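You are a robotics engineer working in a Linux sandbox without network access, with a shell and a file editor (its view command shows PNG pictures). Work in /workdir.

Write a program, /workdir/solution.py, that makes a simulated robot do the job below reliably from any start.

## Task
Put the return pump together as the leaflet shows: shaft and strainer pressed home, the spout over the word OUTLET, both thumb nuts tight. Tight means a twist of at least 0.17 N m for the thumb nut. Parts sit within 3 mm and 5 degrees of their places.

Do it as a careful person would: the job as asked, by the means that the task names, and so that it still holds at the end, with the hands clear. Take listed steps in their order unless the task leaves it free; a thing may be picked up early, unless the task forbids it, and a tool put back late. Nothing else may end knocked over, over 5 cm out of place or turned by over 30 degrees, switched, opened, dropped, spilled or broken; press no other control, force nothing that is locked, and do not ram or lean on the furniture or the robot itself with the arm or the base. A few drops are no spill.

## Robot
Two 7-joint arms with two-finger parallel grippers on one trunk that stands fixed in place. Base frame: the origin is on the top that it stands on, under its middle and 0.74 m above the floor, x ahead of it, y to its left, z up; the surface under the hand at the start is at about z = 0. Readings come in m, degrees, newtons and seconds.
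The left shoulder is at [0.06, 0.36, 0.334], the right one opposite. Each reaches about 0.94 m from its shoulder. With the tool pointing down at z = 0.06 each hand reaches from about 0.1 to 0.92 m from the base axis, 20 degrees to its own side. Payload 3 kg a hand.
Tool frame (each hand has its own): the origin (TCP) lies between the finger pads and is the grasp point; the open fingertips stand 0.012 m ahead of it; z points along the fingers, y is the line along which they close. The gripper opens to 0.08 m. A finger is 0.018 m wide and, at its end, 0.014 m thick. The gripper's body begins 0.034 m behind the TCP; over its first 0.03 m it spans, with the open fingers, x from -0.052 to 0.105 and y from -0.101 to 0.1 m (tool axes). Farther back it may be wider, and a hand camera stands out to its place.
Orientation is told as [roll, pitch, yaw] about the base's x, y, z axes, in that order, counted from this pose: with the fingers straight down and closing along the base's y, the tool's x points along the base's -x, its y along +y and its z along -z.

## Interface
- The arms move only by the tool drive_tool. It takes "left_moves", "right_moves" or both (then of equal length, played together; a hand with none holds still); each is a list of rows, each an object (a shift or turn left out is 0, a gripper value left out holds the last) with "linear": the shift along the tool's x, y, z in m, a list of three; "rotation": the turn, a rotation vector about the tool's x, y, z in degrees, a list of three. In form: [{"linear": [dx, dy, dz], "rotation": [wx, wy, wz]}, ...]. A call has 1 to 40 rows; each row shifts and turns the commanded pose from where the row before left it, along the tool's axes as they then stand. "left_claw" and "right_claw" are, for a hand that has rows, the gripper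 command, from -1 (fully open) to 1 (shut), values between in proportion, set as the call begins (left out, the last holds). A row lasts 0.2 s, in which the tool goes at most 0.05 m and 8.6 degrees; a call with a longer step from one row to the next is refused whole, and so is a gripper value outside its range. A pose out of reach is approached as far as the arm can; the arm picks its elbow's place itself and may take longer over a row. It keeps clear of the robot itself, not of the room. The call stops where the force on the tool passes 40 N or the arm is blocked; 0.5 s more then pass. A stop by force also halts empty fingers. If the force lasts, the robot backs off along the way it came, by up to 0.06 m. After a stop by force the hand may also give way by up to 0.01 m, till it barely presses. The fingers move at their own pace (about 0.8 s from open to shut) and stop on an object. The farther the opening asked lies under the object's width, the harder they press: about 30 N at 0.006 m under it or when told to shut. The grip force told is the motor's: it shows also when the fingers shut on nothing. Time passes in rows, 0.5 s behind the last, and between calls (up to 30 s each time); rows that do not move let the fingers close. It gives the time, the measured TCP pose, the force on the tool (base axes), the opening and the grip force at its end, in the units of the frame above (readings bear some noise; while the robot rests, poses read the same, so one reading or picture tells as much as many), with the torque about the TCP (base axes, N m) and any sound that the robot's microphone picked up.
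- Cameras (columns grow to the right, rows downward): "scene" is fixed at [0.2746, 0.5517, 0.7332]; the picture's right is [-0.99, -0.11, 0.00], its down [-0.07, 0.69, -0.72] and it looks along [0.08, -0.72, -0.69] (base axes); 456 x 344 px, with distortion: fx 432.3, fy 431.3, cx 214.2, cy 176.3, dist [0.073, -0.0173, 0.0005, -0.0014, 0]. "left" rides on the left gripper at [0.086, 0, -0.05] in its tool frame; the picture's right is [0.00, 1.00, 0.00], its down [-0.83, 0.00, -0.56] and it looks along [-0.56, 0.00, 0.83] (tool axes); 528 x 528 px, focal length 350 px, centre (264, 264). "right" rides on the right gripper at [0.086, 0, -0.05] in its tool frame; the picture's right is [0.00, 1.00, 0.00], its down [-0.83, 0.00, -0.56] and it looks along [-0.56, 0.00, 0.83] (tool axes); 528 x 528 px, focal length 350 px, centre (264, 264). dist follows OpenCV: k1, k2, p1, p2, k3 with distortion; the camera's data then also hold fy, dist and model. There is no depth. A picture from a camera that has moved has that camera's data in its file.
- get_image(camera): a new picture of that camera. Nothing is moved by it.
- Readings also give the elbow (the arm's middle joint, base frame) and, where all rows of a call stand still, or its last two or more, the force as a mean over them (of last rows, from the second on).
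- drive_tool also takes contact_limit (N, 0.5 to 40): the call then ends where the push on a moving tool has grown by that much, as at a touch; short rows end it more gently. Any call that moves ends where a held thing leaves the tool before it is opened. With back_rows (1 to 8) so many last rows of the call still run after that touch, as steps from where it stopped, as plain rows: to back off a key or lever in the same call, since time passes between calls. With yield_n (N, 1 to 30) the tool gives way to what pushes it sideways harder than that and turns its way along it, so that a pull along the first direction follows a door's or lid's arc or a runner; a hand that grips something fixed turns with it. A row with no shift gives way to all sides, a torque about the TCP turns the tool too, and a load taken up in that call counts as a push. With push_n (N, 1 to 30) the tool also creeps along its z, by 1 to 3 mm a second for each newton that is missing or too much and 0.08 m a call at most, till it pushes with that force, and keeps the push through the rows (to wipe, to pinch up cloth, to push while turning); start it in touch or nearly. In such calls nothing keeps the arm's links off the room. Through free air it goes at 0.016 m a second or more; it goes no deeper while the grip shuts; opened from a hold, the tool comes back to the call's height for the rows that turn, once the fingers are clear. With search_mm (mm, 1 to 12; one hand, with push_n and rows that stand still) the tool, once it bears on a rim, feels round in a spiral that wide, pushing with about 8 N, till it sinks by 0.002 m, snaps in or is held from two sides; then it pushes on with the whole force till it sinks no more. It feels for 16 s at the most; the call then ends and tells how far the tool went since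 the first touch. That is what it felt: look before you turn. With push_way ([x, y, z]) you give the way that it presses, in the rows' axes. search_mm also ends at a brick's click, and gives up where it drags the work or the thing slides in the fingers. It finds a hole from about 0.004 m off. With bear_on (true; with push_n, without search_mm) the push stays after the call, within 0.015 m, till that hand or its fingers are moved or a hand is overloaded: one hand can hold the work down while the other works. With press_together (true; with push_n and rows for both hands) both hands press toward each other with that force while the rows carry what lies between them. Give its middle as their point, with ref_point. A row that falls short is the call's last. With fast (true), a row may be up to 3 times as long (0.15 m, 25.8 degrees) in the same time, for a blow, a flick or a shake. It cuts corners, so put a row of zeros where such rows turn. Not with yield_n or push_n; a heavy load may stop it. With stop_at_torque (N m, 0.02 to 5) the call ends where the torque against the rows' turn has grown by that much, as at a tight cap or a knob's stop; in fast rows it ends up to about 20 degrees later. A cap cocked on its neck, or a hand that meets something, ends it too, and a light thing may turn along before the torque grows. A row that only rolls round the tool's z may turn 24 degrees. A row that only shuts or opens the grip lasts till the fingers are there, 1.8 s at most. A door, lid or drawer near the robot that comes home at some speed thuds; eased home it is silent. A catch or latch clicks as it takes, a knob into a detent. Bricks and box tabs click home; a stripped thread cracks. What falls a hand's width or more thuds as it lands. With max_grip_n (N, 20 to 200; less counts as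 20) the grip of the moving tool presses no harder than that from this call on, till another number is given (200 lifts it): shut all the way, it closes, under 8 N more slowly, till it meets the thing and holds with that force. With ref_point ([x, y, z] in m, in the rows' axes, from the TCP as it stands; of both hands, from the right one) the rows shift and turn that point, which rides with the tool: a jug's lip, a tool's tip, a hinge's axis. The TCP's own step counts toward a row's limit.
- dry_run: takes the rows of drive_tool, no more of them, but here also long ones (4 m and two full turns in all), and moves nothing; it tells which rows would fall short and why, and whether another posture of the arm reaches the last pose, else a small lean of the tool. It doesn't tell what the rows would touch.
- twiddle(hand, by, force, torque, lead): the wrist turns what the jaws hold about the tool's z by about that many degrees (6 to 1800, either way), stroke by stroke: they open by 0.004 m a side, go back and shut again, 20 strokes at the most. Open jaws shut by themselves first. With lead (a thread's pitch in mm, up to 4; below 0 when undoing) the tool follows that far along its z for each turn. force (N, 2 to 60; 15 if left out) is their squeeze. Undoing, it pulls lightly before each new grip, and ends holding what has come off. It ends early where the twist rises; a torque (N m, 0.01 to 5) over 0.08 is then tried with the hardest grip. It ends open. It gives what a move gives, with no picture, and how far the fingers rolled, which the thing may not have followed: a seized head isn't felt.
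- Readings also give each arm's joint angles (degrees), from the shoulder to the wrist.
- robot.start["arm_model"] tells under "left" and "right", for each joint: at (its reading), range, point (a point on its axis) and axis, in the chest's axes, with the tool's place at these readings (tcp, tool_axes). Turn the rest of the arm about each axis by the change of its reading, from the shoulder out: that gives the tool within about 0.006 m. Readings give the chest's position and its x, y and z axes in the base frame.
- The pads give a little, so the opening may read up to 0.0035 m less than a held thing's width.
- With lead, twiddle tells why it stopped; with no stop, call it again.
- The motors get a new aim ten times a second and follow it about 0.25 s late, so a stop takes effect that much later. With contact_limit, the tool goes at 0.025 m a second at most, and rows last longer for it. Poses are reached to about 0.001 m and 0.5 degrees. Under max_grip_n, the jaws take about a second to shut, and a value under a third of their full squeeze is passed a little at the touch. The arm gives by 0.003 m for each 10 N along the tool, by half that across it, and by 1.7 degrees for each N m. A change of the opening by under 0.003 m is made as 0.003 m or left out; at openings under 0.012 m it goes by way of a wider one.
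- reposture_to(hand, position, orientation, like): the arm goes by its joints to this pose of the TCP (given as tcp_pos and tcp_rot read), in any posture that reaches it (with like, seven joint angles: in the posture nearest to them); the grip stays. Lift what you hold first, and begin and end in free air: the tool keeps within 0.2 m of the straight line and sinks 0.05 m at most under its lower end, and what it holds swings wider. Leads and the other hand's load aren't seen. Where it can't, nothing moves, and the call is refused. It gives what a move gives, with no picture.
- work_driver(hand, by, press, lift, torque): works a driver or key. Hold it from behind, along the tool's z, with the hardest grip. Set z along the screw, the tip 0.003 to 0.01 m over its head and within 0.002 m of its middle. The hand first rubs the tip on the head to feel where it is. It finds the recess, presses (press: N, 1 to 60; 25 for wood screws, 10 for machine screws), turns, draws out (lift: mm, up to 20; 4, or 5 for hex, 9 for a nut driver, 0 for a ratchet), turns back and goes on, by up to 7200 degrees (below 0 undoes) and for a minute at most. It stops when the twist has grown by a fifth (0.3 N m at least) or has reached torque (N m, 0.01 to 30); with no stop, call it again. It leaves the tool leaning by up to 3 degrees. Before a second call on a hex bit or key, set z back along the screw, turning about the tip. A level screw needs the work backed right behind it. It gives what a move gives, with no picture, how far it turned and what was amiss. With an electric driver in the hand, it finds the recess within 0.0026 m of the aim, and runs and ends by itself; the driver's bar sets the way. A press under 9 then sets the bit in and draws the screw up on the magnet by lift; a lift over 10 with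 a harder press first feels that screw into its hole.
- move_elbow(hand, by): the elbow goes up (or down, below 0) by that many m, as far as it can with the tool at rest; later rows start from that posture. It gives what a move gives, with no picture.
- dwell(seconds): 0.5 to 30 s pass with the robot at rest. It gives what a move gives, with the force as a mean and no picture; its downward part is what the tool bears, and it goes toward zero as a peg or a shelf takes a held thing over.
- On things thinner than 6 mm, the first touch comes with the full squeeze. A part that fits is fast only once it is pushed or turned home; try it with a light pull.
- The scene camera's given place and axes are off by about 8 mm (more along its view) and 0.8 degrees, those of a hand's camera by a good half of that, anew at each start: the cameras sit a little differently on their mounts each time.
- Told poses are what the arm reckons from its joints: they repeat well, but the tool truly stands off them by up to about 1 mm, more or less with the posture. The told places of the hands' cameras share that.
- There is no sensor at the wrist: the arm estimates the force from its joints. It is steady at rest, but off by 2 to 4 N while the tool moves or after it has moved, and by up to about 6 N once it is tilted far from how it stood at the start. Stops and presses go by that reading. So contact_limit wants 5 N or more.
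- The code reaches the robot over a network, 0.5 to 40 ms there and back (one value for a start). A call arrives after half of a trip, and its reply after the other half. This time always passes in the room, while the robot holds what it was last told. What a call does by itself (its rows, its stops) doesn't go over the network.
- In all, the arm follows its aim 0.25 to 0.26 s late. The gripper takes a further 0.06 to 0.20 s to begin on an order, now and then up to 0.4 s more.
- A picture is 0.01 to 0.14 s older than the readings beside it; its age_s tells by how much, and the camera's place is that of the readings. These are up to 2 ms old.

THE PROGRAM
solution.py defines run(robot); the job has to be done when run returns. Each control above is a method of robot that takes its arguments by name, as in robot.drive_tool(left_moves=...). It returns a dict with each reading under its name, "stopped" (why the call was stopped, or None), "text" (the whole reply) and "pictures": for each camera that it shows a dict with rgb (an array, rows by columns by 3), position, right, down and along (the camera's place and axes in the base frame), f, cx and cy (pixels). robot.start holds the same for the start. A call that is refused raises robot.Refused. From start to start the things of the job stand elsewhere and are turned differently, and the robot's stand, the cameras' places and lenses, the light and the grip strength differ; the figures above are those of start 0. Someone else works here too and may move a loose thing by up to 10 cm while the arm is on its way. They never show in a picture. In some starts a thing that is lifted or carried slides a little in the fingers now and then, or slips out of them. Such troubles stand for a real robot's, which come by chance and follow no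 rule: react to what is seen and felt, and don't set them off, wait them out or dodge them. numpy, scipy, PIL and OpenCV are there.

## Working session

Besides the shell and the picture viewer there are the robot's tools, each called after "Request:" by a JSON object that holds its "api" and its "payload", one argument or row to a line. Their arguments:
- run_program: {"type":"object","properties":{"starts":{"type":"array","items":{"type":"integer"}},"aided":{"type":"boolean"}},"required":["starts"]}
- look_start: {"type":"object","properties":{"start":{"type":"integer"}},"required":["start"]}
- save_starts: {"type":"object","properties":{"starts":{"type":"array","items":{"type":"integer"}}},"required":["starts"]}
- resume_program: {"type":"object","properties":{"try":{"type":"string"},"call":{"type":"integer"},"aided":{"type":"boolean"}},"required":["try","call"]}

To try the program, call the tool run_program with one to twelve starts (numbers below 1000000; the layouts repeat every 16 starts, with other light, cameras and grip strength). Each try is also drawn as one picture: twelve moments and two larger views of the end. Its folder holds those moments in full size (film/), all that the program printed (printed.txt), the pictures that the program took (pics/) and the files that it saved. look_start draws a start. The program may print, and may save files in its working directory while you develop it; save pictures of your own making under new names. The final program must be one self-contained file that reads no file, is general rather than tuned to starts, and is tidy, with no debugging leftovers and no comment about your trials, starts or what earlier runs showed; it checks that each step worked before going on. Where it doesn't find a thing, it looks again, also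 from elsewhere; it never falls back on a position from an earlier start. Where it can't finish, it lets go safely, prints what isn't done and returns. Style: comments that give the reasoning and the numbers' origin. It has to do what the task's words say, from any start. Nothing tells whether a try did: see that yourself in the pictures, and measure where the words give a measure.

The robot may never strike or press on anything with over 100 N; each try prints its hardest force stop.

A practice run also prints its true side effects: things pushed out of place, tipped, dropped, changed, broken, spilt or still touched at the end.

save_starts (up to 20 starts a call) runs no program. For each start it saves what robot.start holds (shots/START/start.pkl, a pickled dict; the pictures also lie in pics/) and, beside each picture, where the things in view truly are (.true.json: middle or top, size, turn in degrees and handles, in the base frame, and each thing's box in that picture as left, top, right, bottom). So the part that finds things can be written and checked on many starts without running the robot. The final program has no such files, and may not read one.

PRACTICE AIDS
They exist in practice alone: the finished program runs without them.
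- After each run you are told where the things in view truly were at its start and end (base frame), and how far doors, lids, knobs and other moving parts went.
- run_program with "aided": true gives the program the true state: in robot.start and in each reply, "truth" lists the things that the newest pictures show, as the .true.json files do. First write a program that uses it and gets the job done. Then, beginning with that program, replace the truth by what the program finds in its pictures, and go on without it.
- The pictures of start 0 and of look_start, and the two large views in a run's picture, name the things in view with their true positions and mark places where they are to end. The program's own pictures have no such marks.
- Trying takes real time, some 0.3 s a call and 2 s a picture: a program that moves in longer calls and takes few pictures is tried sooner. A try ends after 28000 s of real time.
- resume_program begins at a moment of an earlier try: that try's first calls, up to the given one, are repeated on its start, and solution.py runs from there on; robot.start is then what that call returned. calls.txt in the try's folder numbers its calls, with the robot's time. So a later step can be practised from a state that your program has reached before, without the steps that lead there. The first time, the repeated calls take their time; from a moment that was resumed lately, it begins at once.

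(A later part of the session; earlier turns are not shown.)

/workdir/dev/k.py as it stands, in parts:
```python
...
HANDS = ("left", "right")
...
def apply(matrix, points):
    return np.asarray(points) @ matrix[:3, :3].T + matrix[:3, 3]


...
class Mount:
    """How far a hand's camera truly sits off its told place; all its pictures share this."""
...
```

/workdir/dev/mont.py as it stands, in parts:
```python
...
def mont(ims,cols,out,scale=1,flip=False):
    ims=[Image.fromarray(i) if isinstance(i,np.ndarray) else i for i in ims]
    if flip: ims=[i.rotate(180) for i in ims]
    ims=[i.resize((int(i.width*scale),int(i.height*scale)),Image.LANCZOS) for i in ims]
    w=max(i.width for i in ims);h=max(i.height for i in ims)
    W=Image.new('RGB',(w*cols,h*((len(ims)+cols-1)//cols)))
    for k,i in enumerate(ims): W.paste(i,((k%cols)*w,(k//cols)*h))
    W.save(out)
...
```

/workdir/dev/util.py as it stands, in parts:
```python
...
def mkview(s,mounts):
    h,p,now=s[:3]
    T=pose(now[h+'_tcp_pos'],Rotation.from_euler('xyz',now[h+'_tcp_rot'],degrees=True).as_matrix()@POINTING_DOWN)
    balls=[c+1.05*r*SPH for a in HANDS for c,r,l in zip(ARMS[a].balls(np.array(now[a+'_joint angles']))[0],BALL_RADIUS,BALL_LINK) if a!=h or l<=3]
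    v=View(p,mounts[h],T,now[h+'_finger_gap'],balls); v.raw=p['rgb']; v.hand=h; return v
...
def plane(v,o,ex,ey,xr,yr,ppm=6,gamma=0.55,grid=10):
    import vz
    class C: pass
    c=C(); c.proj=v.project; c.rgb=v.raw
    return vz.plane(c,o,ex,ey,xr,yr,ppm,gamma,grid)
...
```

```bash
cd /workdir && cut -c1-220 runs/037_start3/log.txt | sed -n 1,140p
```

```text
87 118   refit shaft 0.95 est [193.7 554.3  50.6] tilt 0.0 | true-est [0.3 0.7 0.4] tilt 0 z [0.01, 0.092] shot 17
87 118   spot shaft est [193.7 554.3  50.6] tilt 0.0 | true-est [0.3 0.7 0.4] tilt 0 z [0.01, 0.092]
87 118   refit seal ring 0.94 est [152.4 471.4  20.7] tilt 0.0 | true-est [0.6 0.6 0.3] tilt 0 z [0.019, 0.023] shot 17
87 118   spot seal ring est [152.4 471.4  20.7] tilt 0.0 | true-est [0.6 0.6 0.3] tilt 0 z [0.019, 0.023]
87 118   spot cover est [293.3 -34.6  21. ] tilt 0.0 | true-est [ 0.7  0.6 -0. ] tilt 0 z [0.0, 0.042]
87 118   spot impeller est [293.7 348.3  32.8] tilt 0.0 | true-est [ 0.3 -0.3  0.2] tilt 0 z [0.0, 0.066]
87 118   spot strainer est [ 189.9 -250.    17.6] tilt 90.1 | true-est [1.1 1.  0.4] tilt 90 z [0.0, 0.036]
87 118   spot first thumb nut est [ 368.6 -192.4   11.3] tilt 77.8 | true-est [0.4 2.4 1.7] tilt 90 z [0.0, 0.025]
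87 118   spot second thumb nut est [ 269.1 -142.6   12.6] tilt 90.4 | true-est [0.9 0.6 0.4] tilt 90 z [0.0, 0.025]
87 118 CHECKPOINT look cpu 36
87 118 PLAN shaft [193.7 554.3  50.6] (np.float64(2.7), 'left', 'tilt', 45, 'camera up', 'w', 6, '', array([289.6, 179.5,  29.8]))
95 160   refit shaft 0.91 est [194.4 555.   50.6] tilt 0.0 | true-est [-0.4  0.   0.4] tilt 0 z [0.01, 0.092] shot 18
95 160   refit seal ring 0.99 est [153.  471.4  20.8] tilt 0.0 | true-est [-0.   0.6  0.2] tilt 0 z [0.019, 0.023] shot 18
98 162   refit shaft 0.84 est [194.4 555.2  50.6] tilt 0.0 | true-est [-0.4 -0.2  0.4] tilt 0 z [0.01, 0.092] shot 19
111 181   inhand 1 0.27 est [289.3 179.5 171.1] tilt 0.4 | true-est [0.7 0.5 0.9] tilt 0 z [0.131, 0.213] moved(tool) [ 0.2 -0.6 -0. ] [0.2 0.1 0.5] pump [-0.5 -0.1 -0. ] shot 20
113 182   inhand 1 0.33 est [289.4 179.5 143.3] tilt 0.2 | true-est [0.6 0.5 0.7] tilt 0 z [0.103, 0.185] moved(tool) [ 0.3 -0.4  0.2] [ 0.1 -0.   0.3] pump [-0.1 -0.2 -0.1] shot 21
114 184     enter left [289.5 179.1 176.7] F ('inst', [0.4, -0.3, -2.9]) gap 0.005   
115 187     enter left [289.4 179.  129.1] F [-0.16, -1.22, -1.89] gap 0.005   
116 191     enter left [289.3 179.1 117.5] F [-0.24, -1.48, -1.79] gap 0.005   
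117 192     enter left [289.3 179.1 117.5] F [-0.24, -1.49, -1.78] gap 0.005   
117 192   ENTER True level 36.5 off [-0.3  0.2]
118 194     press left [289.5 179.1 115.3] F [-0.17, -1.33, -2.21] gap 0.005   
119 195     press left [289.4 179.3 114. ] F [0.13, -1.19, -2.38] gap 0.005   
120 196     press left [289.4 179.1 113.1] F [-0.06, -0.73, -2.23] gap 0.005   
121 197     press left [289.4 179.  112.2] F [0.15, -0.71, -2.31] gap 0.005   
122 199     press left [289.4 179.  111.2] F [-0.04, -0.83, -1.94] gap 0.005   
123 200     press left [289.6 178.8 111.1] F [-0.31, -0.53, 1.24] gap 0.005   
124 201     press left [289.8 178.6 111. ] F [-0.73, 0.22, 5.05] gap 0.005   
125 203     press left [290.2 178.8 110.8] F [-1.3, 0.41, 8.84] gap 0.005   
126 204     press left [290.4 178.4 110. ] F [-1.14, 0.49, 9.6] gap 0.005  snap 
126 204   PRESS True level 29.1
130 208   onpump shaft 1 1.0 [-0.2  0.1  0.2] est [289.7 179.6  71. ] tilt 0.1 | true-est [ 0.3  0.4 -0. ] tilt 0 z [0.03, 0.112] shot 22
130 208 CHECKPOINT 0 cpu 40
130 208 PLAN impeller [293.7 348.3  32.8] (np.float64(1.6), 'right', 'tilt', 15, 'camera down', 'w', 38, '', array([289.6, 179.5,  43.8]))
140 231   refit impeller 0.62 est [292.6 347.7  33.2] tilt 0.0 | true-est [ 1.4  0.3 -0.2] tilt 0 z [0.0, 0.066] shot 23
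140 231   refit seal ring 0.91 est [151.7 471.4  20.8] tilt 0.0 | true-est [1.3 0.6 0.2] tilt 0 z [0.019, 0.023] shot 23
143 232   refit impeller 0.62 est [292.8 347.9  33.4] tilt 0.0 | true-est [ 1.2  0.1 -0.4] tilt 0 z [0.0, 0.066] shot 24
154 247   inhand 1 0.58 est [289.6 178.1 172.3] tilt 0.5 | true-est [ 0.4 -0.1 -1.3] tilt 0 z [0.138, 0.205] moved(tool) [ 1.3  0.3 -0.7] [ 0.   0.3 -0. ] pump [-0.1 -0.2  0.2] shot 25
162 259   inhand own 0.58 est [289.9 178.8 156.3] tilt 0.4 | true-est [ 0.1  1.2 -0.3] tilt 0 z [0.123, 0.189]
162 259   inhand 2 0.51 est [289.8 179.6 156.1] tilt 0.2 | true-est [ 0.2  0.4 -0.1] tilt 0 z [0.123, 0.189] moved(tool) [-0.5 -0.2  0.2] [ 0.  -0.3 -0. ] pump [-0.   0.1  0.4] shot 27
163 260     enter right [289.8 180.5 181.3] F ('inst', [-0.1, -0.3, 0.1]) gap 0.0367   
164 262     enter right [289.5 180.5 180.1] F [0.39, -0.16, 0.25] gap 0.0367   
165 265     enter right [289.9 181.7 171.7] F [1.11, -1.52, 5.96] gap 0.0367   
166 266     enter right [289.9 181.7 171.7] F [1.11, -1.49, 5.97] gap 0.0367   
166 266   ENTER False level 107.3 off [0.2 1.1]
171 270   inhand own 0.58 est [289.4 180.3 157.9] tilt 0.5 | true-est [ 0.6  0.7 -0.9] tilt 0 z [0.123, 0.19]
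171 270   inhand 2 0.53 est [289.4 180.5 157.8] tilt 0.5 | true-est [ 0.6  0.5 -0.8] tilt 0 z [0.123, 0.19] moved(tool) [ 0.4  0.1 -0.6] [ 0.   0.6 -0. ] pump [-0.   0.   0.3] shot 29
172 271     enter right [290.1 180.9 180.8] F ('inst', [0.1, -1.3, -1.1]) gap 0.0367   
173 272     enter right [290.  180.8 179.6] F [0.81, -1.48, -0.77] gap 0.0367   
174 275     enter right [290.1 181.3 173.4] F ('inst', [0.5, -1.1, 0.4]) gap 0.0367 stopped in row 11 (right hand): the force on the tool changed by as much as was asked; the  
175 292     enter right [291.3 185.1 165.2] F [-0.08, -1.57, 6.93] gap 0.0358   6.1, 21.6, -37.2]|right_elbow: [0.1281, -0.2042, 0.6131]|right joints allow a turn about the tool's z of: [190.0, -220.0]|the right tool wen
176 293     enter right [291.3 185.1 165.2] F [-3.48, -1.95, 7.5] gap 0.0358   
176 293   ENTER True level 101.4 off [1.4 4.7]
177 295     press right [291.  185.3 164.2] F [-3.2, -2.57, 13.84] gap 0.0358   
178 298     press right [290.9 185.4 159.6] F [-2.65, -1.88, 14.95] gap 0.0358   
179 300     press right [290.7 185.3 156.9] F [-3.01, -3.52, 18.51] gap 0.0358   
180 302     press right [290.8 185.5 155.2] F [-3.65, -4.75, 22.71] gap 0.0358   
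181 303     press right [290.5 185.2 153.1] F [-2.86, -3.83, 26.46] gap 0.0358   
182 305     press right [290.4 185.2 152.3] F [-2.92, -4.09, 27.39] gap 0.0358   
183 306     press right [290.4 184.9 150.5] F [-3.33, -5.04, 28.37] gap 0.0358   
184 308     press right [290.2 184.5 146.5] F [-1.66, -4.98, 22.78] gap 0.0358   
185 310     press right [290.  183.9 142.8] F [-0.75, -4.11, 21.67] gap 0.0358   
186 312     press right [290.  183.8 139.3] F [-0.56, -4.65, 21.56] gap 0.0358   
187 313     press right [290.  182.9 134.5] F [0.06, -3.84, 18.5] gap 0.0358   
188 315     press right [290.2 182.6 131.5] F [-1.05, -3.54, 17.6] gap 0.0358   
189 317     press right [290.  182.3 126.9] F [-0.36, -2.95, 16.88] gap 0.0358   
190 319     press right [289.9 182.5 121.9] F [-0.94, -6.52, 16.99] gap 0.0358   
191 321     press right [289.9 182.2 118. ] F [-0.57, -4.54, 16.54] gap 0.0358   
192 324     press right [289.9 181.7 112.9] F [-0.25, -1.41, 15.14] gap 0.0358   
193 325     press right [290.1 181.8 111.3] F [0.14, -4.59, 14.84] gap 0.0358   
194 326     press right [290.  181.5 111.2] F [-0.68, -1.79, 14.95] gap 0.0358   
195 328     press right [290.1 181.6 109.7] F [-0.8, -1.92, 14.33] gap 0.0358   
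196 329     press right [289.9 181.5 108.1] F [-0.73, -3.65, 13.55] gap 0.0358   
197 330     press right [289.9 181.5 108.1] F [-0.56, -2.55, 13.34] gap 0.0358   
198 332     press right [289.7 181.6 106.7] F [0.27, -2.2, 14.18] gap 0.0358   
198 332   PRESS True level 42.9
202 336   onpump impeller 1 0.95 [0.2 0.2 0.3] est [289.8 179.9  76.6] tilt 1.0 | true-est [ 0.2  0.1 -0.6] tilt 1 z [0.043, 0.11] shot 30
202 336 CHECKPOINT 1 cpu 46
202 336 PLAN seal ring [152.4 471.4  20.7] (np.float64(6.2), 'left', 'tilt', 47, 'camera up', 'w', 5, '', array([289.6, 179.5, 113.3]))
211 366   refit seal ring 0.97 est [152.7 471.   21. ] tilt 0.0 | true-est [ 0.3  1.  -0. ] tilt 0 z [0.019, 0.023] shot 31
214 368   refit seal ring 0.98 est [152.9 471.1  21.1] tilt 0.0 | true-est [ 0.1  0.9 -0.1] tilt 0 z [0.019, 0.023] shot 32
217 375 RECOVER <run_path>.Trouble: the fingers did not get hold of it
218 377 PLAN seal ring [152.9 471.1  21.1] (np.float64(8.0), 'left', 'tilt', 33, 'camera up', 'w', 5, '', array([289.6, 179.5, 113.3]))
223 414   refit seal ring 0.97 est [163.6 467.6  21.1] tilt 0.0 | true-est [-0.6  0.4 -0.1] tilt 0 z [0.019, 0.023] shot 33
223 414   refit seal ring 0.97 est [163.6 467.6  20.9] tilt 0.0 | true-est [-0.6  0.4  0.1] tilt 0 z [0.019, 0.023] shot 33
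223 414   spot seal ring est [163.6 467.6  20.9] tilt 0.0 | true-est [-0.6  0.4  0.1] tilt 0 z [0.019, 0.023]
223 414 PLAN seal ring [163.6 467.6  20.9] (np.float64(6.8), 'left', 'tilt', 47, 'camera up', 'w', 5, '', array([289.6, 179.5, 113.3]))
227 434   refit seal ring 0.98 est [163.6 466.9  21. ] tilt 0.0 | true-est [-0.6  1.1 -0. ] tilt 0 z [0.019, 0.023] shot 34
230 436   refit seal ring 0.98 est [164.5 467.   20.8] tilt 0.0 | true-est [-1.5  1.   0.2] tilt 0 z [0.019, 0.023] shot 35
233 442 RECOVER <run_path>.Trouble: the fingers did not get hold of it
234 445 PLAN seal ring [164.5 467.   20.8] (np.float64(7.3), 'left', 'tilt', 33, 'camera down', 'w', 5, '', array([289.6, 179.5, 113.3]))
240 466   refit seal ring 0.95 est [170.1 470.5  21.2] tilt 0.0 | true-est [-0.1  0.5 -0.2] tilt 0 z [0.019, 0.023] shot 36
241 466 PLAN seal ring [170.1 470.5  21.2] (np.float64(4.8), 'left', 'tilt', 47, 'camera up', 'w', 5, '', array([289.6, 179.5, 113.3]))
247 478   refit seal ring 0.98 est [170.7 470.8  21.3] tilt 0.0 | true-est [-0.7  0.2 -0.3] tilt 0 z [0.019, 0.023] shot 37
250 480   refit seal ring 0.99 est [170.4 470.2  20.9] tilt 0.0 | true-est [-0.4  0.8  0.1] tilt 0 z [0.019, 0.023] shot 38
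253 486 RECOVER <run_path>.Trouble: the fingers did not get hold of it
254 488 PLAN seal ring [170.4 470.2  20.9] (np.float64(6.3), 'left', 'tilt', 33, 'camera up', 'w', 5, '', array([289.6, 179.5, 113.3]))
258 506   refit seal ring 0.71 est [176.4 479.   20.7] tilt 0.0 | true-est [-0.4  2.  -3.7] tilt 10 z [0.009, 0.025] shot 39
258 506   refit seal ring 0.0 est [154.  472.3  21. ] tilt 0.0 | true-est [22.   8.7 -4. ] tilt 10 z [0.009, 0.025] shot 39
258 506   spot seal ring est [176.5 480.5  20.6] tilt 0.0 | true-est [-0.5  0.5 -3.6] tilt 10 z [0.009, 0.025]
258 506 PLAN seal ring [176.5 480.5  20.6] (np.float64(5.9), 'left', 'tilt', 33, 'camera down', 'w', 5, '', array([289.6, 179.5, 113.3]))
264 518   refit seal ring 0.48 est [176.3 481.   20.6] tilt 0.0 | true-est [-0.3  0.  -3.6] tilt 10 z [0.009, 0.025] shot 40
267 520   refit seal ring 0.34 est [174.6 481.   20.8] tilt 0.0 | true-est [ 1.4  0.  -3.8] tilt 10 z [0.009, 0.025] shot 41
267 520   refit seal ring 0.01 est [153.  478.8  20.4] tilt 0.0 | true-est [23.   2.2 -3.4] tilt 10 z [0.009, 0.025] shot 41
267 520   spot seal ring False
273 529   refit seal ring 0.02 est [153.7 473.3  21.1] tilt 0.0 | true-est [22.3  7.7 -4.1] tilt 10 z [0.009, 0.025] shot 42
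273 529   spot seal ring est [176.  480.4  20.9] tilt 0.0 | true-est [-0.   0.6 -3.9] tilt 10 z [0.009, 0.025]
273 529 PLAN seal ring [176.  480.4  20.9] (np.float64(5.8), 'left', 'tilt', 33, 'camera down', 'w', 5, '', array([289.6, 179.5, 113.3]))
278 539   refit seal ring 0.48 est [176.6 481.   20.8] tilt 0.0 | true-est [-0.6  0.  -3.8] tilt 10 z [0.009, 0.025] shot 43
281 540   refit seal ring 0.34 est [175.  481.4  20.9] tilt 0.0 | true-est [ 1.  -0.4 -3.9] tilt 10 z [0.009, 0.025] shot 44
281 540   refit seal ring 0.03 est [153.4 479.8  20.3] tilt 0.0 | true-est [22.6  1.2 -3.3] tilt 10 z [0.009, 0.025] shot 44
281 540   spot seal ring False
287 548   refit seal ring 0.02 est [153.1 472.9  21.1] tilt 0.0 | true-est [22.9  8.1 -4.1] tilt 10 z [0.009, 0.025] shot 45
287 548   spot seal ring est [175.8 480.3  21. ] tilt 0.0 | true-est [ 0.2  0.7 -4. ] tilt 10 z [0.009, 0.025]
287 548 PLAN seal ring [175.8 480.3  21. ] (np.float64(5.8), 'left', 'tilt', 33, 'camera down', 'w', 5, '', array([289.6, 179.5, 113.3]))
293 559   refit seal ring 0.48 est [176.3 481.3  20.8] tilt 0.0 | true-est [-0.3 -0.3 -3.8] tilt 10 z [0.009, 0.025] shot 46
296 560   refit seal ring 0.34 est [175.3 481.4  20.8] tilt 0.0 | true-est [ 0.7 -0.4 -3.8] tilt 10 z [0.009, 0.025] shot 47
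296 560   refit seal ring 0.03 est [152.4 479.6  20.4] tilt 0.0 | true-est [23.6  1.4 -3.4] tilt 10 z [0.009, 0.025] shot 47
296 560   spot seal ring False
302 568   refit seal ring 0.02 est [153.6 473.6  21.2] tilt 0.0 | true-est [22.4  7.4 -4.2] tilt 10 z [0.009, 0.025] shot 48
302 568   spot seal ring est [175.9 480.4  21. ] tilt 0.0 | true-est [ 0.1  0.6 -4. ] tilt 10 z [0.009, 0.025]
302 568 PLAN seal ring [175.9 480.4  21. ] (np.float64(5.8), 'left', 'tilt', 33, 'camera down', 'w', 5, '', array([289.6, 179.5, 113.3]))
307 578   refit seal ring 0.49 est [176.  480.9  20.8] tilt 0.0 | true-est [ 0.   0.1 -3.8] tilt 10 z [0.009, 0.025] shot 49
310 580   refit seal ring 0.34 est [175.  481.6  20.8] tilt 0.0 | true-est [ 1.  -0.6 -3.8] tilt 10 z [0.009, 0.025] shot 50
310 580   refit seal ring 0.03 est [152.1 479.   20.2] tilt 0.0 | true-est [23.9  2.  -3.2] tilt 10 z [0.009, 0.025] shot 50
310 580   spot seal ring False
316 588   refit seal ring 0.01 est [153.3 473.4  21.1] tilt 0.0 | true-est [22.7  7.6 -4.1] tilt 10 z [0.009, 0.025] shot 51
316 588   spot seal ring est [176.  480.6  21. ] tilt 0.0 | true-est [ 0.   0.4 -4. ] tilt 10 z [0.009, 0.025]
316 588 PLAN seal ring [176.  480.6  21. ] (np.float64(5.8), 'left', 'tilt', 33, 'camera down', 'w', 5, '', array([289.6, 179.5, 113.3]))
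321 599   refit seal ring 0.49 est [176.4 481.   20.7] tilt 0.0 | true-est [-0.4  0.  -3.7] tilt 10 z [0.009, 0.025] shot 52
324 601   refit seal ring 0.34 est [174.9 481.2  20.8] tilt 0.0 | true-est [ 1.1 -0.2 -3.8] tilt 10 z [0.009, 0.025] shot 53
324 601   refit seal ring 0.01 est [153.1 479.   20.3] tilt 0.0 | true-est [22.9  2.  -3.3] tilt 10 z [0.009, 0.025] shot 53
324 601   spot seal ring False
330 609   refit seal ring 0.0 est [153.4 473.2  21.2] tilt 0.0 | true-est [22.6  7.8 -4.2] tilt 10 z [0.009, 0.025] shot 54
330 609   spot seal ring est [175.7 480.3  21. ] tilt 0.0 | true-est [ 0.3  0.7 -4. ] tilt 10 z [0.009, 0.025]
330 609 PLAN seal ring [175.7 480.3  21. ] (np.float64(5.8), 'left', 'tilt', 33, 'camera down', 'w', 5, '', array([289.6, 179.5, 113.3]))
335 619   refit seal ring 0.49 est [176.7 480.8  20.8] tilt 0.0 | true-est [-0.7  0.2 -3.8] tilt 10 z [0.009, 0.025] shot 55
338 620   refit seal ring 0.35 est [174.7 481.3  20.9] tilt 0.0 | true-est [ 1.3 -0.3 -3.9] tilt 10 z [0.009, 0.025] shot 56
338 620   refit seal ring 0.04 est [153.1 479.2  20.6] tilt 0.0 | true-est [22.9  1.8 -3.6] tilt 10 z [0.009, 0.025] shot 56
338 620   spot seal ring False
```

```bash
cd /workdir && cut -c1-220 runs/037_start5/log.txt | sed -n 10,80p; ls pics | head -50; cat dev/util.py dev/mont.py dev/ed.py
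```

```text
86 121 CHECKPOINT look cpu 38
86 121 PLAN shaft [208.2 412.8  50.2] (np.float64(2.6), 'right', 'tilt', 30, 'camera down', 'w', 6, '', array([291.2,  29.8,  29.8]))
94 161   refit shaft 1.0 est [208.3 412.9  50.2] tilt 0.0 | true-est [-1.3  0.1  0.8] tilt 0 z [0.01, 0.092] shot 18
97 162   refit shaft 1.0 est [208.1 412.8  50.2] tilt 0.0 | true-est [-1.1  0.2  0.8] tilt 0 z [0.01, 0.092] shot 19
101 172 RECOVER <run_path>.Trouble: no clear way for the left arm
102 178 Traceback (most recent call last):
  File "solution.py", line 1720, in fit_part
    self.mount(part, plan)
    ~~~~~~~~~~^^^^^^^^^^^^
  File "solution.py", line 1682, in mount
    self.carry(part, plan)
    ~~~~~~~~~~^^^^^^^^^^^^
  File "solution.py", line 1546, in carry
    self.go(plan.hand, way)
    ~~~~~~~^^^^^^^^^^^^^^^^
  File "solution.py", line 475, in go
    self.make_way(hand, way[-1][:3, 3])
    ~~~~~~~~~~~~~^^^^^^^^^^^^^^^^^^^^^^
  File "solution.py", line 471, in make_way
    self.travel(other(hand), goal)
    ~~~~~~~~~~~^^^^^^^^^^^^^^^^^^^
  File "solution.py", line 431, in travel
    for corner in self.path(hand, goal):
                  ~~~~~~~~~^^^^^^^^^^^^
  File "solution.py", line 427, in path
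    raise Trouble(f"no clear way for the {hand} arm")
<run_path>.Trouble: no clear way for the left arm

During handling of the above exception, another exception occurred:

Traceback (most recent call last):
  File "solution.py", line 1846, in run
    m.fit_part(p); m.checkpoint(str(k))
    ~~~~~~~~~~^^^
  File "solution.py", line 1724, in fit_part
    self.recover(part)
    ~~~~~~~~~~~~^^^^^^
  File "solution.py", line 1828, in recover
    def recover(s,part): s.log('RECOVER',traceback.format_exc().strip().split('\n')[-1]); return super().recover(part)
                                                                                                 ~~~~~~~~~~~~~~~^^^^^^
  File "solution.py", line 1583, in recover
    raise Trouble("there is no place to put it down")
<run_path>.Trouble: there is no place to put it down

a.png
all_scene.png
m.png
import sys,pickle,json,glob,time
from k import *
from mont import mont
np.set_printoptions(suppress=True,linewidth=170)
ST=pickle.load(open('/workdir/shots/0/start.pkl','rb'))
ARMS={h:Arm(h,ST) for h in HANDS}
SPH=unit(np.array([n for n in itertools.product((-1,0,1),repeat=3) if any(n)],float))
def mkview(s,mounts):
    h,p,now=s[:3]
    T=pose(now[h+'_tcp_pos'],Rotation.from_euler('xyz',now[h+'_tcp_rot'],degrees=True).as_matrix()@POINTING_DOWN)
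    balls=[c+1.05*r*SPH for a in HANDS for c,r,l in zip(ARMS[a].balls(np.array(now[a+'_joint angles']))[0],BALL_RADIUS,BALL_LINK) if a!=h or l<=3]
    v=View(p,mounts[h],T,now[h+'_finger_gap'],balls); v.raw=p['rgb']; v.hand=h; return v
def draw(v,items,zoom=3,half=None,gamma=0.7,reach=2):
    c=v.project(apply(items[0][1],items[0][0].middle)); pts=v.project(apply(items[0][1],items[0][0].corners))
    half=half or int(abs(pts-c).max())+8; zoom=zoom if zoom<20 else zoom/(2*half)
    M=np.array([[zoom,0,(half-c[0])*zoom],[0,zoom,(half-c[1])*zoom]]); n=int(2*half*zoom)
    im=cv2.warpAffine((255*(v.raw/255.)**gamma).astype(np.uint8),M,(n,n),flags=cv2.INTER_CUBIC)
    for sh,T in items:
        P,px,N,t=v.outline(sh,T,3.0)
        if not len(P): continue
        o,w=v.edges_near(px,N,t,reach)
        for p,a,b in zip(px@M[:,:2].T+M[:,2],o,w):
            cv2.circle(im,(int(p[0]*16),int(p[1]*16)),14,(0,255,0) if b>0.12 and abs(a)<0.7 else (255,0,0),-1,cv2.LINE_AA,4)
    return im
def plane(v,o,ex,ey,xr,yr,ppm=6,gamma=0.55,grid=10):
    import vz
    class C: pass
    c=C(); c.proj=v.project; c.rgb=v.raw
    return vz.plane(c,o,ex,ey,xr,yr,ppm,gamma,grid)
def cost(sh,T,views,blockers=()):
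    tot=n=0
    for v in views:
        if not hasattr(v,'m'): v.m=v.free(blockers,0.3)
        P,px,N,t=v.outline(sh,T,2.5); s=v.sample(v.m,px)>0.99
        if s.sum()<5: continue
        o,w=v.edges_near(px[s],N[s],t[s],2); tot+=(w*np.exp(-0.5*(o/0.6)**2)).sum(); n+=len(w)
    return -tot/n
def tune(make,p,T,views,spread,rounds=3,mount=None,step=0.35):
    p=dict(p)
    for r in range(rounds):
        for v in views:
            if not hasattr(v,'told0'): v.told0=v.told.copy()
            v.told=v.told0.copy()
        T,s=fit(make(p),T,views,spread,mount=mount)
        for v in views:
            U,_=fit(make(p),T,[v],[.0006]*3+[0,0,0],reaches=(3,2,2)); v.told=shifted(v.told,(T-U)[:3,3])
        for k in p:
            d=np.array([-2,-1,0,1,2])*step; c=[cost(make({**p,k:p[k]+x}),T,views) for x in d]
            a=np.polyfit(d,c,2); p[k]=round(float(p[k]+(np.clip(-a[1]/2/a[0],d[0],d[-1]) if a[0]>0 else d[np.argmin(c)])),2)
        print(round(s,3),round(cost(make(p),T,views),3),p,(T[:3,3]*1000).round(2),rotvec(T[:3,:3]).round(2))
    return p,T
import sys,pickle,numpy as np
from PIL import Image
def mont(ims,cols,out,scale=1,flip=False):
    ims=[Image.fromarray(i) if isinstance(i,np.ndarray) else i for i in ims]
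    if flip: ims=[i.rotate(180) for i in ims]
    ims=[i.resize((int(i.width*scale),int(i.height*scale)),Image.LANCZOS) for i in ims]
    w=max(i.width for i in ims);h=max(i.height for i in ims)
    W=Image.new('RGB',(w*cols,h*((len(ims)+cols-1)//cols)))
    for k,i in enumerate(ims): W.paste(i,((k%cols)*w,(k//cols)*h))
    W.save(out)
if __name__=='__main__':
    S=pickle.load(open(sys.argv[1]+'/shots.pkl','rb'))
    idx=eval(sys.argv[2]); 
    mont([S[i][2]['rgb'] for i in idx],int(sys.argv[3]),'/workdir/pics/m.png',float(sys.argv[4]),len(sys.argv)>5)
def sub(f,a,b):
    f='/workdir/src/'+f; s=open(f).read(); assert s.count(a)==1,(f,a,s.count(a)); open(f,'w').write(s.replace(a,b))
def cut(f,a,z,b):
    "replace from a up to (not including) z"
    f='/workdir/src/'+f; s=open(f).read(); assert s.count(a)==1,(f,a,s.count(a)); i=s.index(a); j=s.index(z,i+1) if z else len(s); open(f,'w').write(s[:i]+b+s[j:])
```

```bash
cd /workdir && ls runs/037_start3 runs/037_start3/pics | head -40; ls runs | tr '\n' ' '; cat shots/0/pics/000_scene.true.json | head -c 2500
```

```text
runs/037_start3:
calls.txt
cp_0.pkl
cp_1.pkl
cp_look.pkl
events.pkl
film
film.png
log.txt
pics
printed.txt
shots.pkl
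solution.py

runs/037_start3/pics:
000_left.json
000_left.png
000_right.json
000_right.png
000_scene.json
000_scene.png
009_left.json
009_left.png
013_left.json
013_left.png
016_left.json
016_left.png
020_left.json
020_left.png
026_left.json
026_left.png
035_right.json
035_right.png
038_right.json
038_right.png
042_right.json
042_right.png
045_right.json
045_right.png
051_right.json
002_start0 003_start0 004_start0 005_start0 006_start1 006_start2 006_start3 007_start10 007_start11 007_start12 007_start13 007_start14 007_start15 007_start4 007_start5 007_start6 007_start7 007_start8 007_start9 008_start0 009_start0 010_start0 011_start0 012_start0 013_start0 014_start0 015_start0 016_start0 017_start0 018_start0 019_start0 020_start0 021_start0 022_start0 023_start0 024_start0 025_start0 026_start0 027_start0 028_start0 029_start0 030_start0 031_start0 032_start0 033_start0 034_start0 035_start0 035_start1 035_start2 035_start3 035_start4 035_start5 035_start6 035_start7 036_start2 037_start1 037_start3 037_start5 037_start7 {"time_s": 0.0, "things": [{"name": "impeller", "centre": [0.296, 0.044, 0.033], "size": [0.038, 0.036, 0.066], "yaw": -42.0, "tilt": 0, "foot_top_z": [0.0, 0.066], "box": [224, 239, 245, 272]}, {"name": "orange seal ring", "centre": [0.145, 0.077, 0.021], "size": [0.057, 0.057, 0.004], "yaw": -74.0, "tilt": 0, "foot_top_z": [0.019, 0.023], "box": [299, 269, 330, 296]}, {"name": "blue pump cover", "centre": [0.142, -0.193, 0.021], "size": [0.114, 0.09, 0.042], "yaw": 61.0, "tilt": 0, "foot_top_z": [0.0, 0.042], "box": [288, 174, 327, 207]}, {"name": "ceramic shaft", "centre": [0.119, 0.166, 0.051], "size": [0.006, 0.006, 0.082], "yaw": -74.0, "tilt": 0, "foot_top_z": [0.01, 0.092], "box": [332, 305, 343, 329]}, {"name": "thumb nut", "centre": [0.285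, -0.353, 0.013], "size": [0.025, 0.025, 0.036], "yaw": 62.0, "tilt": 90, "foot_top_z": [0.0, 0.025], "box": [243, 131, 256, 144]}, {"name": "thumb nut", "centre": [0.237, -0.427, 0.013], "size": [0.025, 0.025, 0.036], "yaw": 158.0, "tilt": 90, "foot_top_z": [0.0, 0.025], "box": [260, 116, 275, 126]}, {"name": "intake strainer", "centre": [0.447, -0.345, 0.018], "size": [0.036, 0.036, 0.044], "yaw": 138.0, "tilt": 90, "foot_top_z": [0.0, 0.036], "box": [177, 126, 197, 145]}, {"name": "leaflet", "centre": [0.577, -0.037, 0.133], "size": [0.42, 0.193, 0.265], "yaw": -106.0, "tilt": 0, "foot_top_z": [0.0, 0.265], "box": [-33, 64, 187, 327]}]}
```

View /workdir/start0/pics/000_left.png

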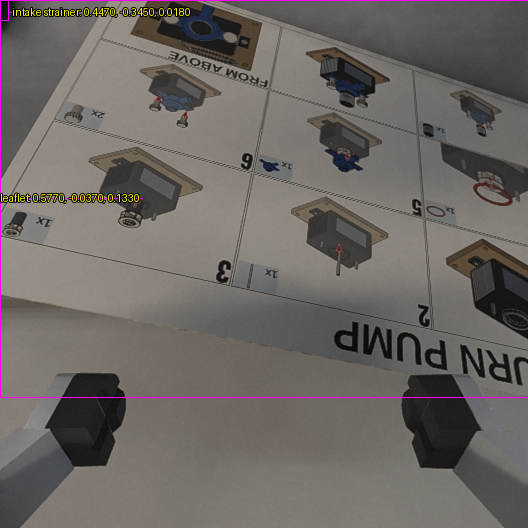

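```bash
cd /workdir/dev && sh build.sh >/dev/null 2>&1; cat build.sh d.sh; python -c "
import pickle
from mont import mont
S=pickle.load(open('../runs/037_start3/shots.pkl','rb'))
mont([S[i][1]['rgb'] for i in (31,32,33,35,38,41)],3,'../pics/m.png',0.9)
"; sed -n 214,219p ../runs/037_start3/calls.txt | cut -c1-400
```

```text
cd /workdir; cat src/[a-y]_*.py > dev/k.py; cat src/*.py > solution.py
cd /workdir; cat src/[a-y]_*.py > dev/k.py; cat dev/k.py dev/dlib.py dev/$1.py > solution.py; python -c "import solution"
214 368.3 s get_image
215 373.0 s drive_tool
216 373.9 s drive_tool
217 374.9 s drive_tool
218 377.2 s drive_tool
219 409.3 s reposture_to
```

View /workdir/pics/m.png

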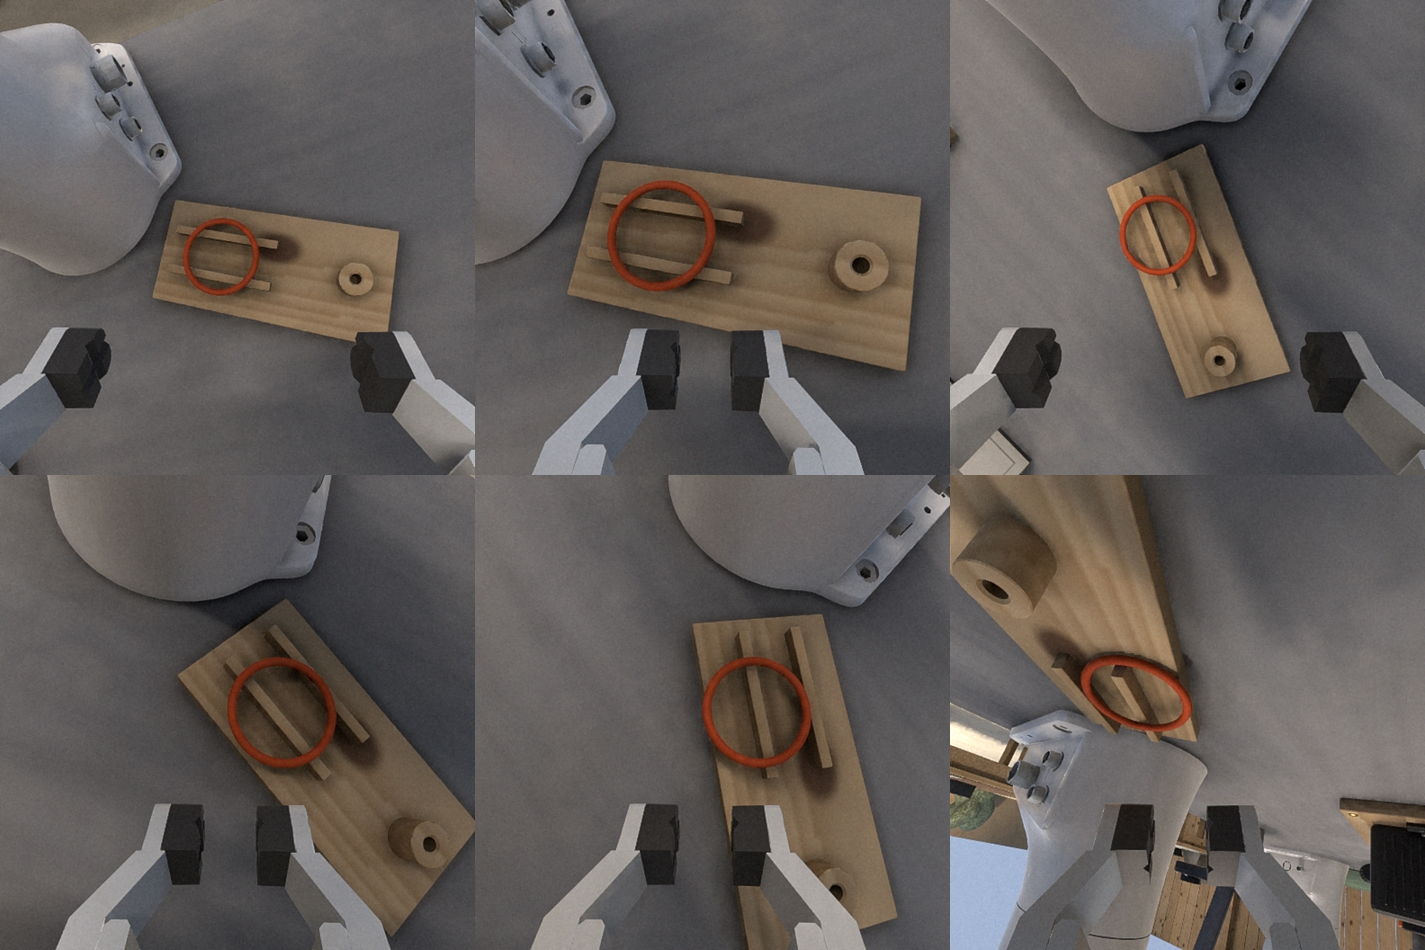

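```bash
cd /workdir/dev && python -c "
import pickle,cv2,numpy as np
from mont import mont
S=pickle.load(open('../runs/037_start3/shots.pkl','rb'))
g=lambda a:(255*(a/255.)**0.5).astype(np.uint8)
ims=[cv2.resize(g(S[31][1]['rgb'][350:470,30:150]),None,fx=5,fy=5,interpolation=cv2.INTER_CUBIC),cv2.resize(g(S[32][1]['rgb'][350:470,200:320]),None,fx=5,fy=5,interpolation=cv2.INTER_CUBIC),g(S[27][1]['rgb']),g(S[20][1]['rgb'])]
mont(ims,2,'../pics/m.png',1)
"
```

```text
(no output)
```

View /workdir/pics/m.png

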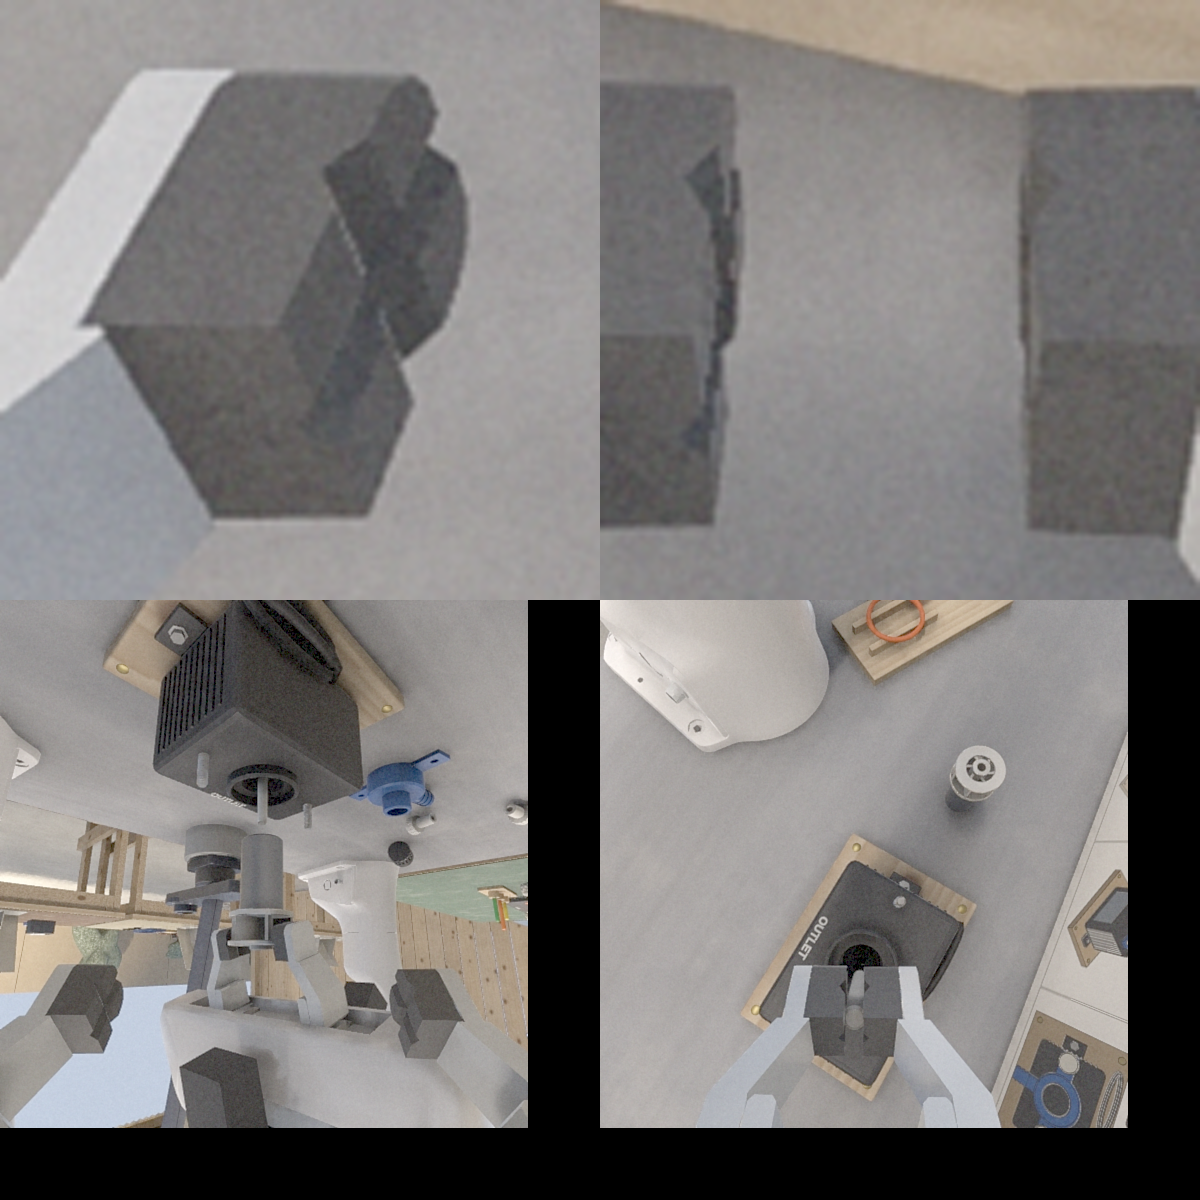

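```bash
cd /workdir/dev && cat > t20.py <<'E'
from util import *
S=pickle.load(open('../runs/037_start3/shots.pkl','rb')); c=pickle.load(open('../runs/037_start3/cp_1.pkl','rb'))
M={h:Mount() for h in HANDS}
for h in HANDS: M[h].error=c['mounts'][h]; M[h].known=True
ims=[]
for i in (31,27):
    v=mkview(S[i],M); T=v.tool
    for side in (1,-1):
        ims.append(np.asarray(plane(v,apply(T,(0,side*0.04,0)),T[:3,0],T[:3,2],(-16,16),(-16,16),ppm=14,grid=4)))
mont(ims,4,'../pics/m.png',1)
E
grep -n "def plane" -A22 vz.py; python t20.py
```

```text
10:def plane(c,o,ex,ey,xr,yr,ppm=6,gamma=0.55,grid=10):
11-    xs=np.arange(xr[0],xr[1],1/ppm);ys=np.arange(yr[1],yr[0],-1/ppm)
12-    X=np.array(o)+xs[None,:,None]*np.array(ex)/1000+ys[:,None,None]*np.array(ey)/1000
13-    uv=c.proj(X).astype(np.float32)
14-    im=cv2.remap(c.rgb,uv[...,0],uv[...,1],cv2.INTER_CUBIC)
15-    im=(255*(im/255.)**gamma).astype(np.uint8).copy()
16-    for x in range(int(np.ceil(xr[0]/grid))*grid,xr[1],grid):
17-        px=int(round((x-xr[0])*ppm)); cv2.putText(im,str(x),(px+2,12),0,0.4,(255,255,0))
18-        for y in range(int(np.ceil(yr[0]/grid))*grid,yr[1],grid):
19-            py=int(round((yr[1]-y)*ppm)); cv2.drawMarker(im,(px,py),(0,255,0),cv2.MARKER_CROSS,7); cv2.putText(im,str(y),(2,py-2),0,0.4,(255,255,0))
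20-    return im
```

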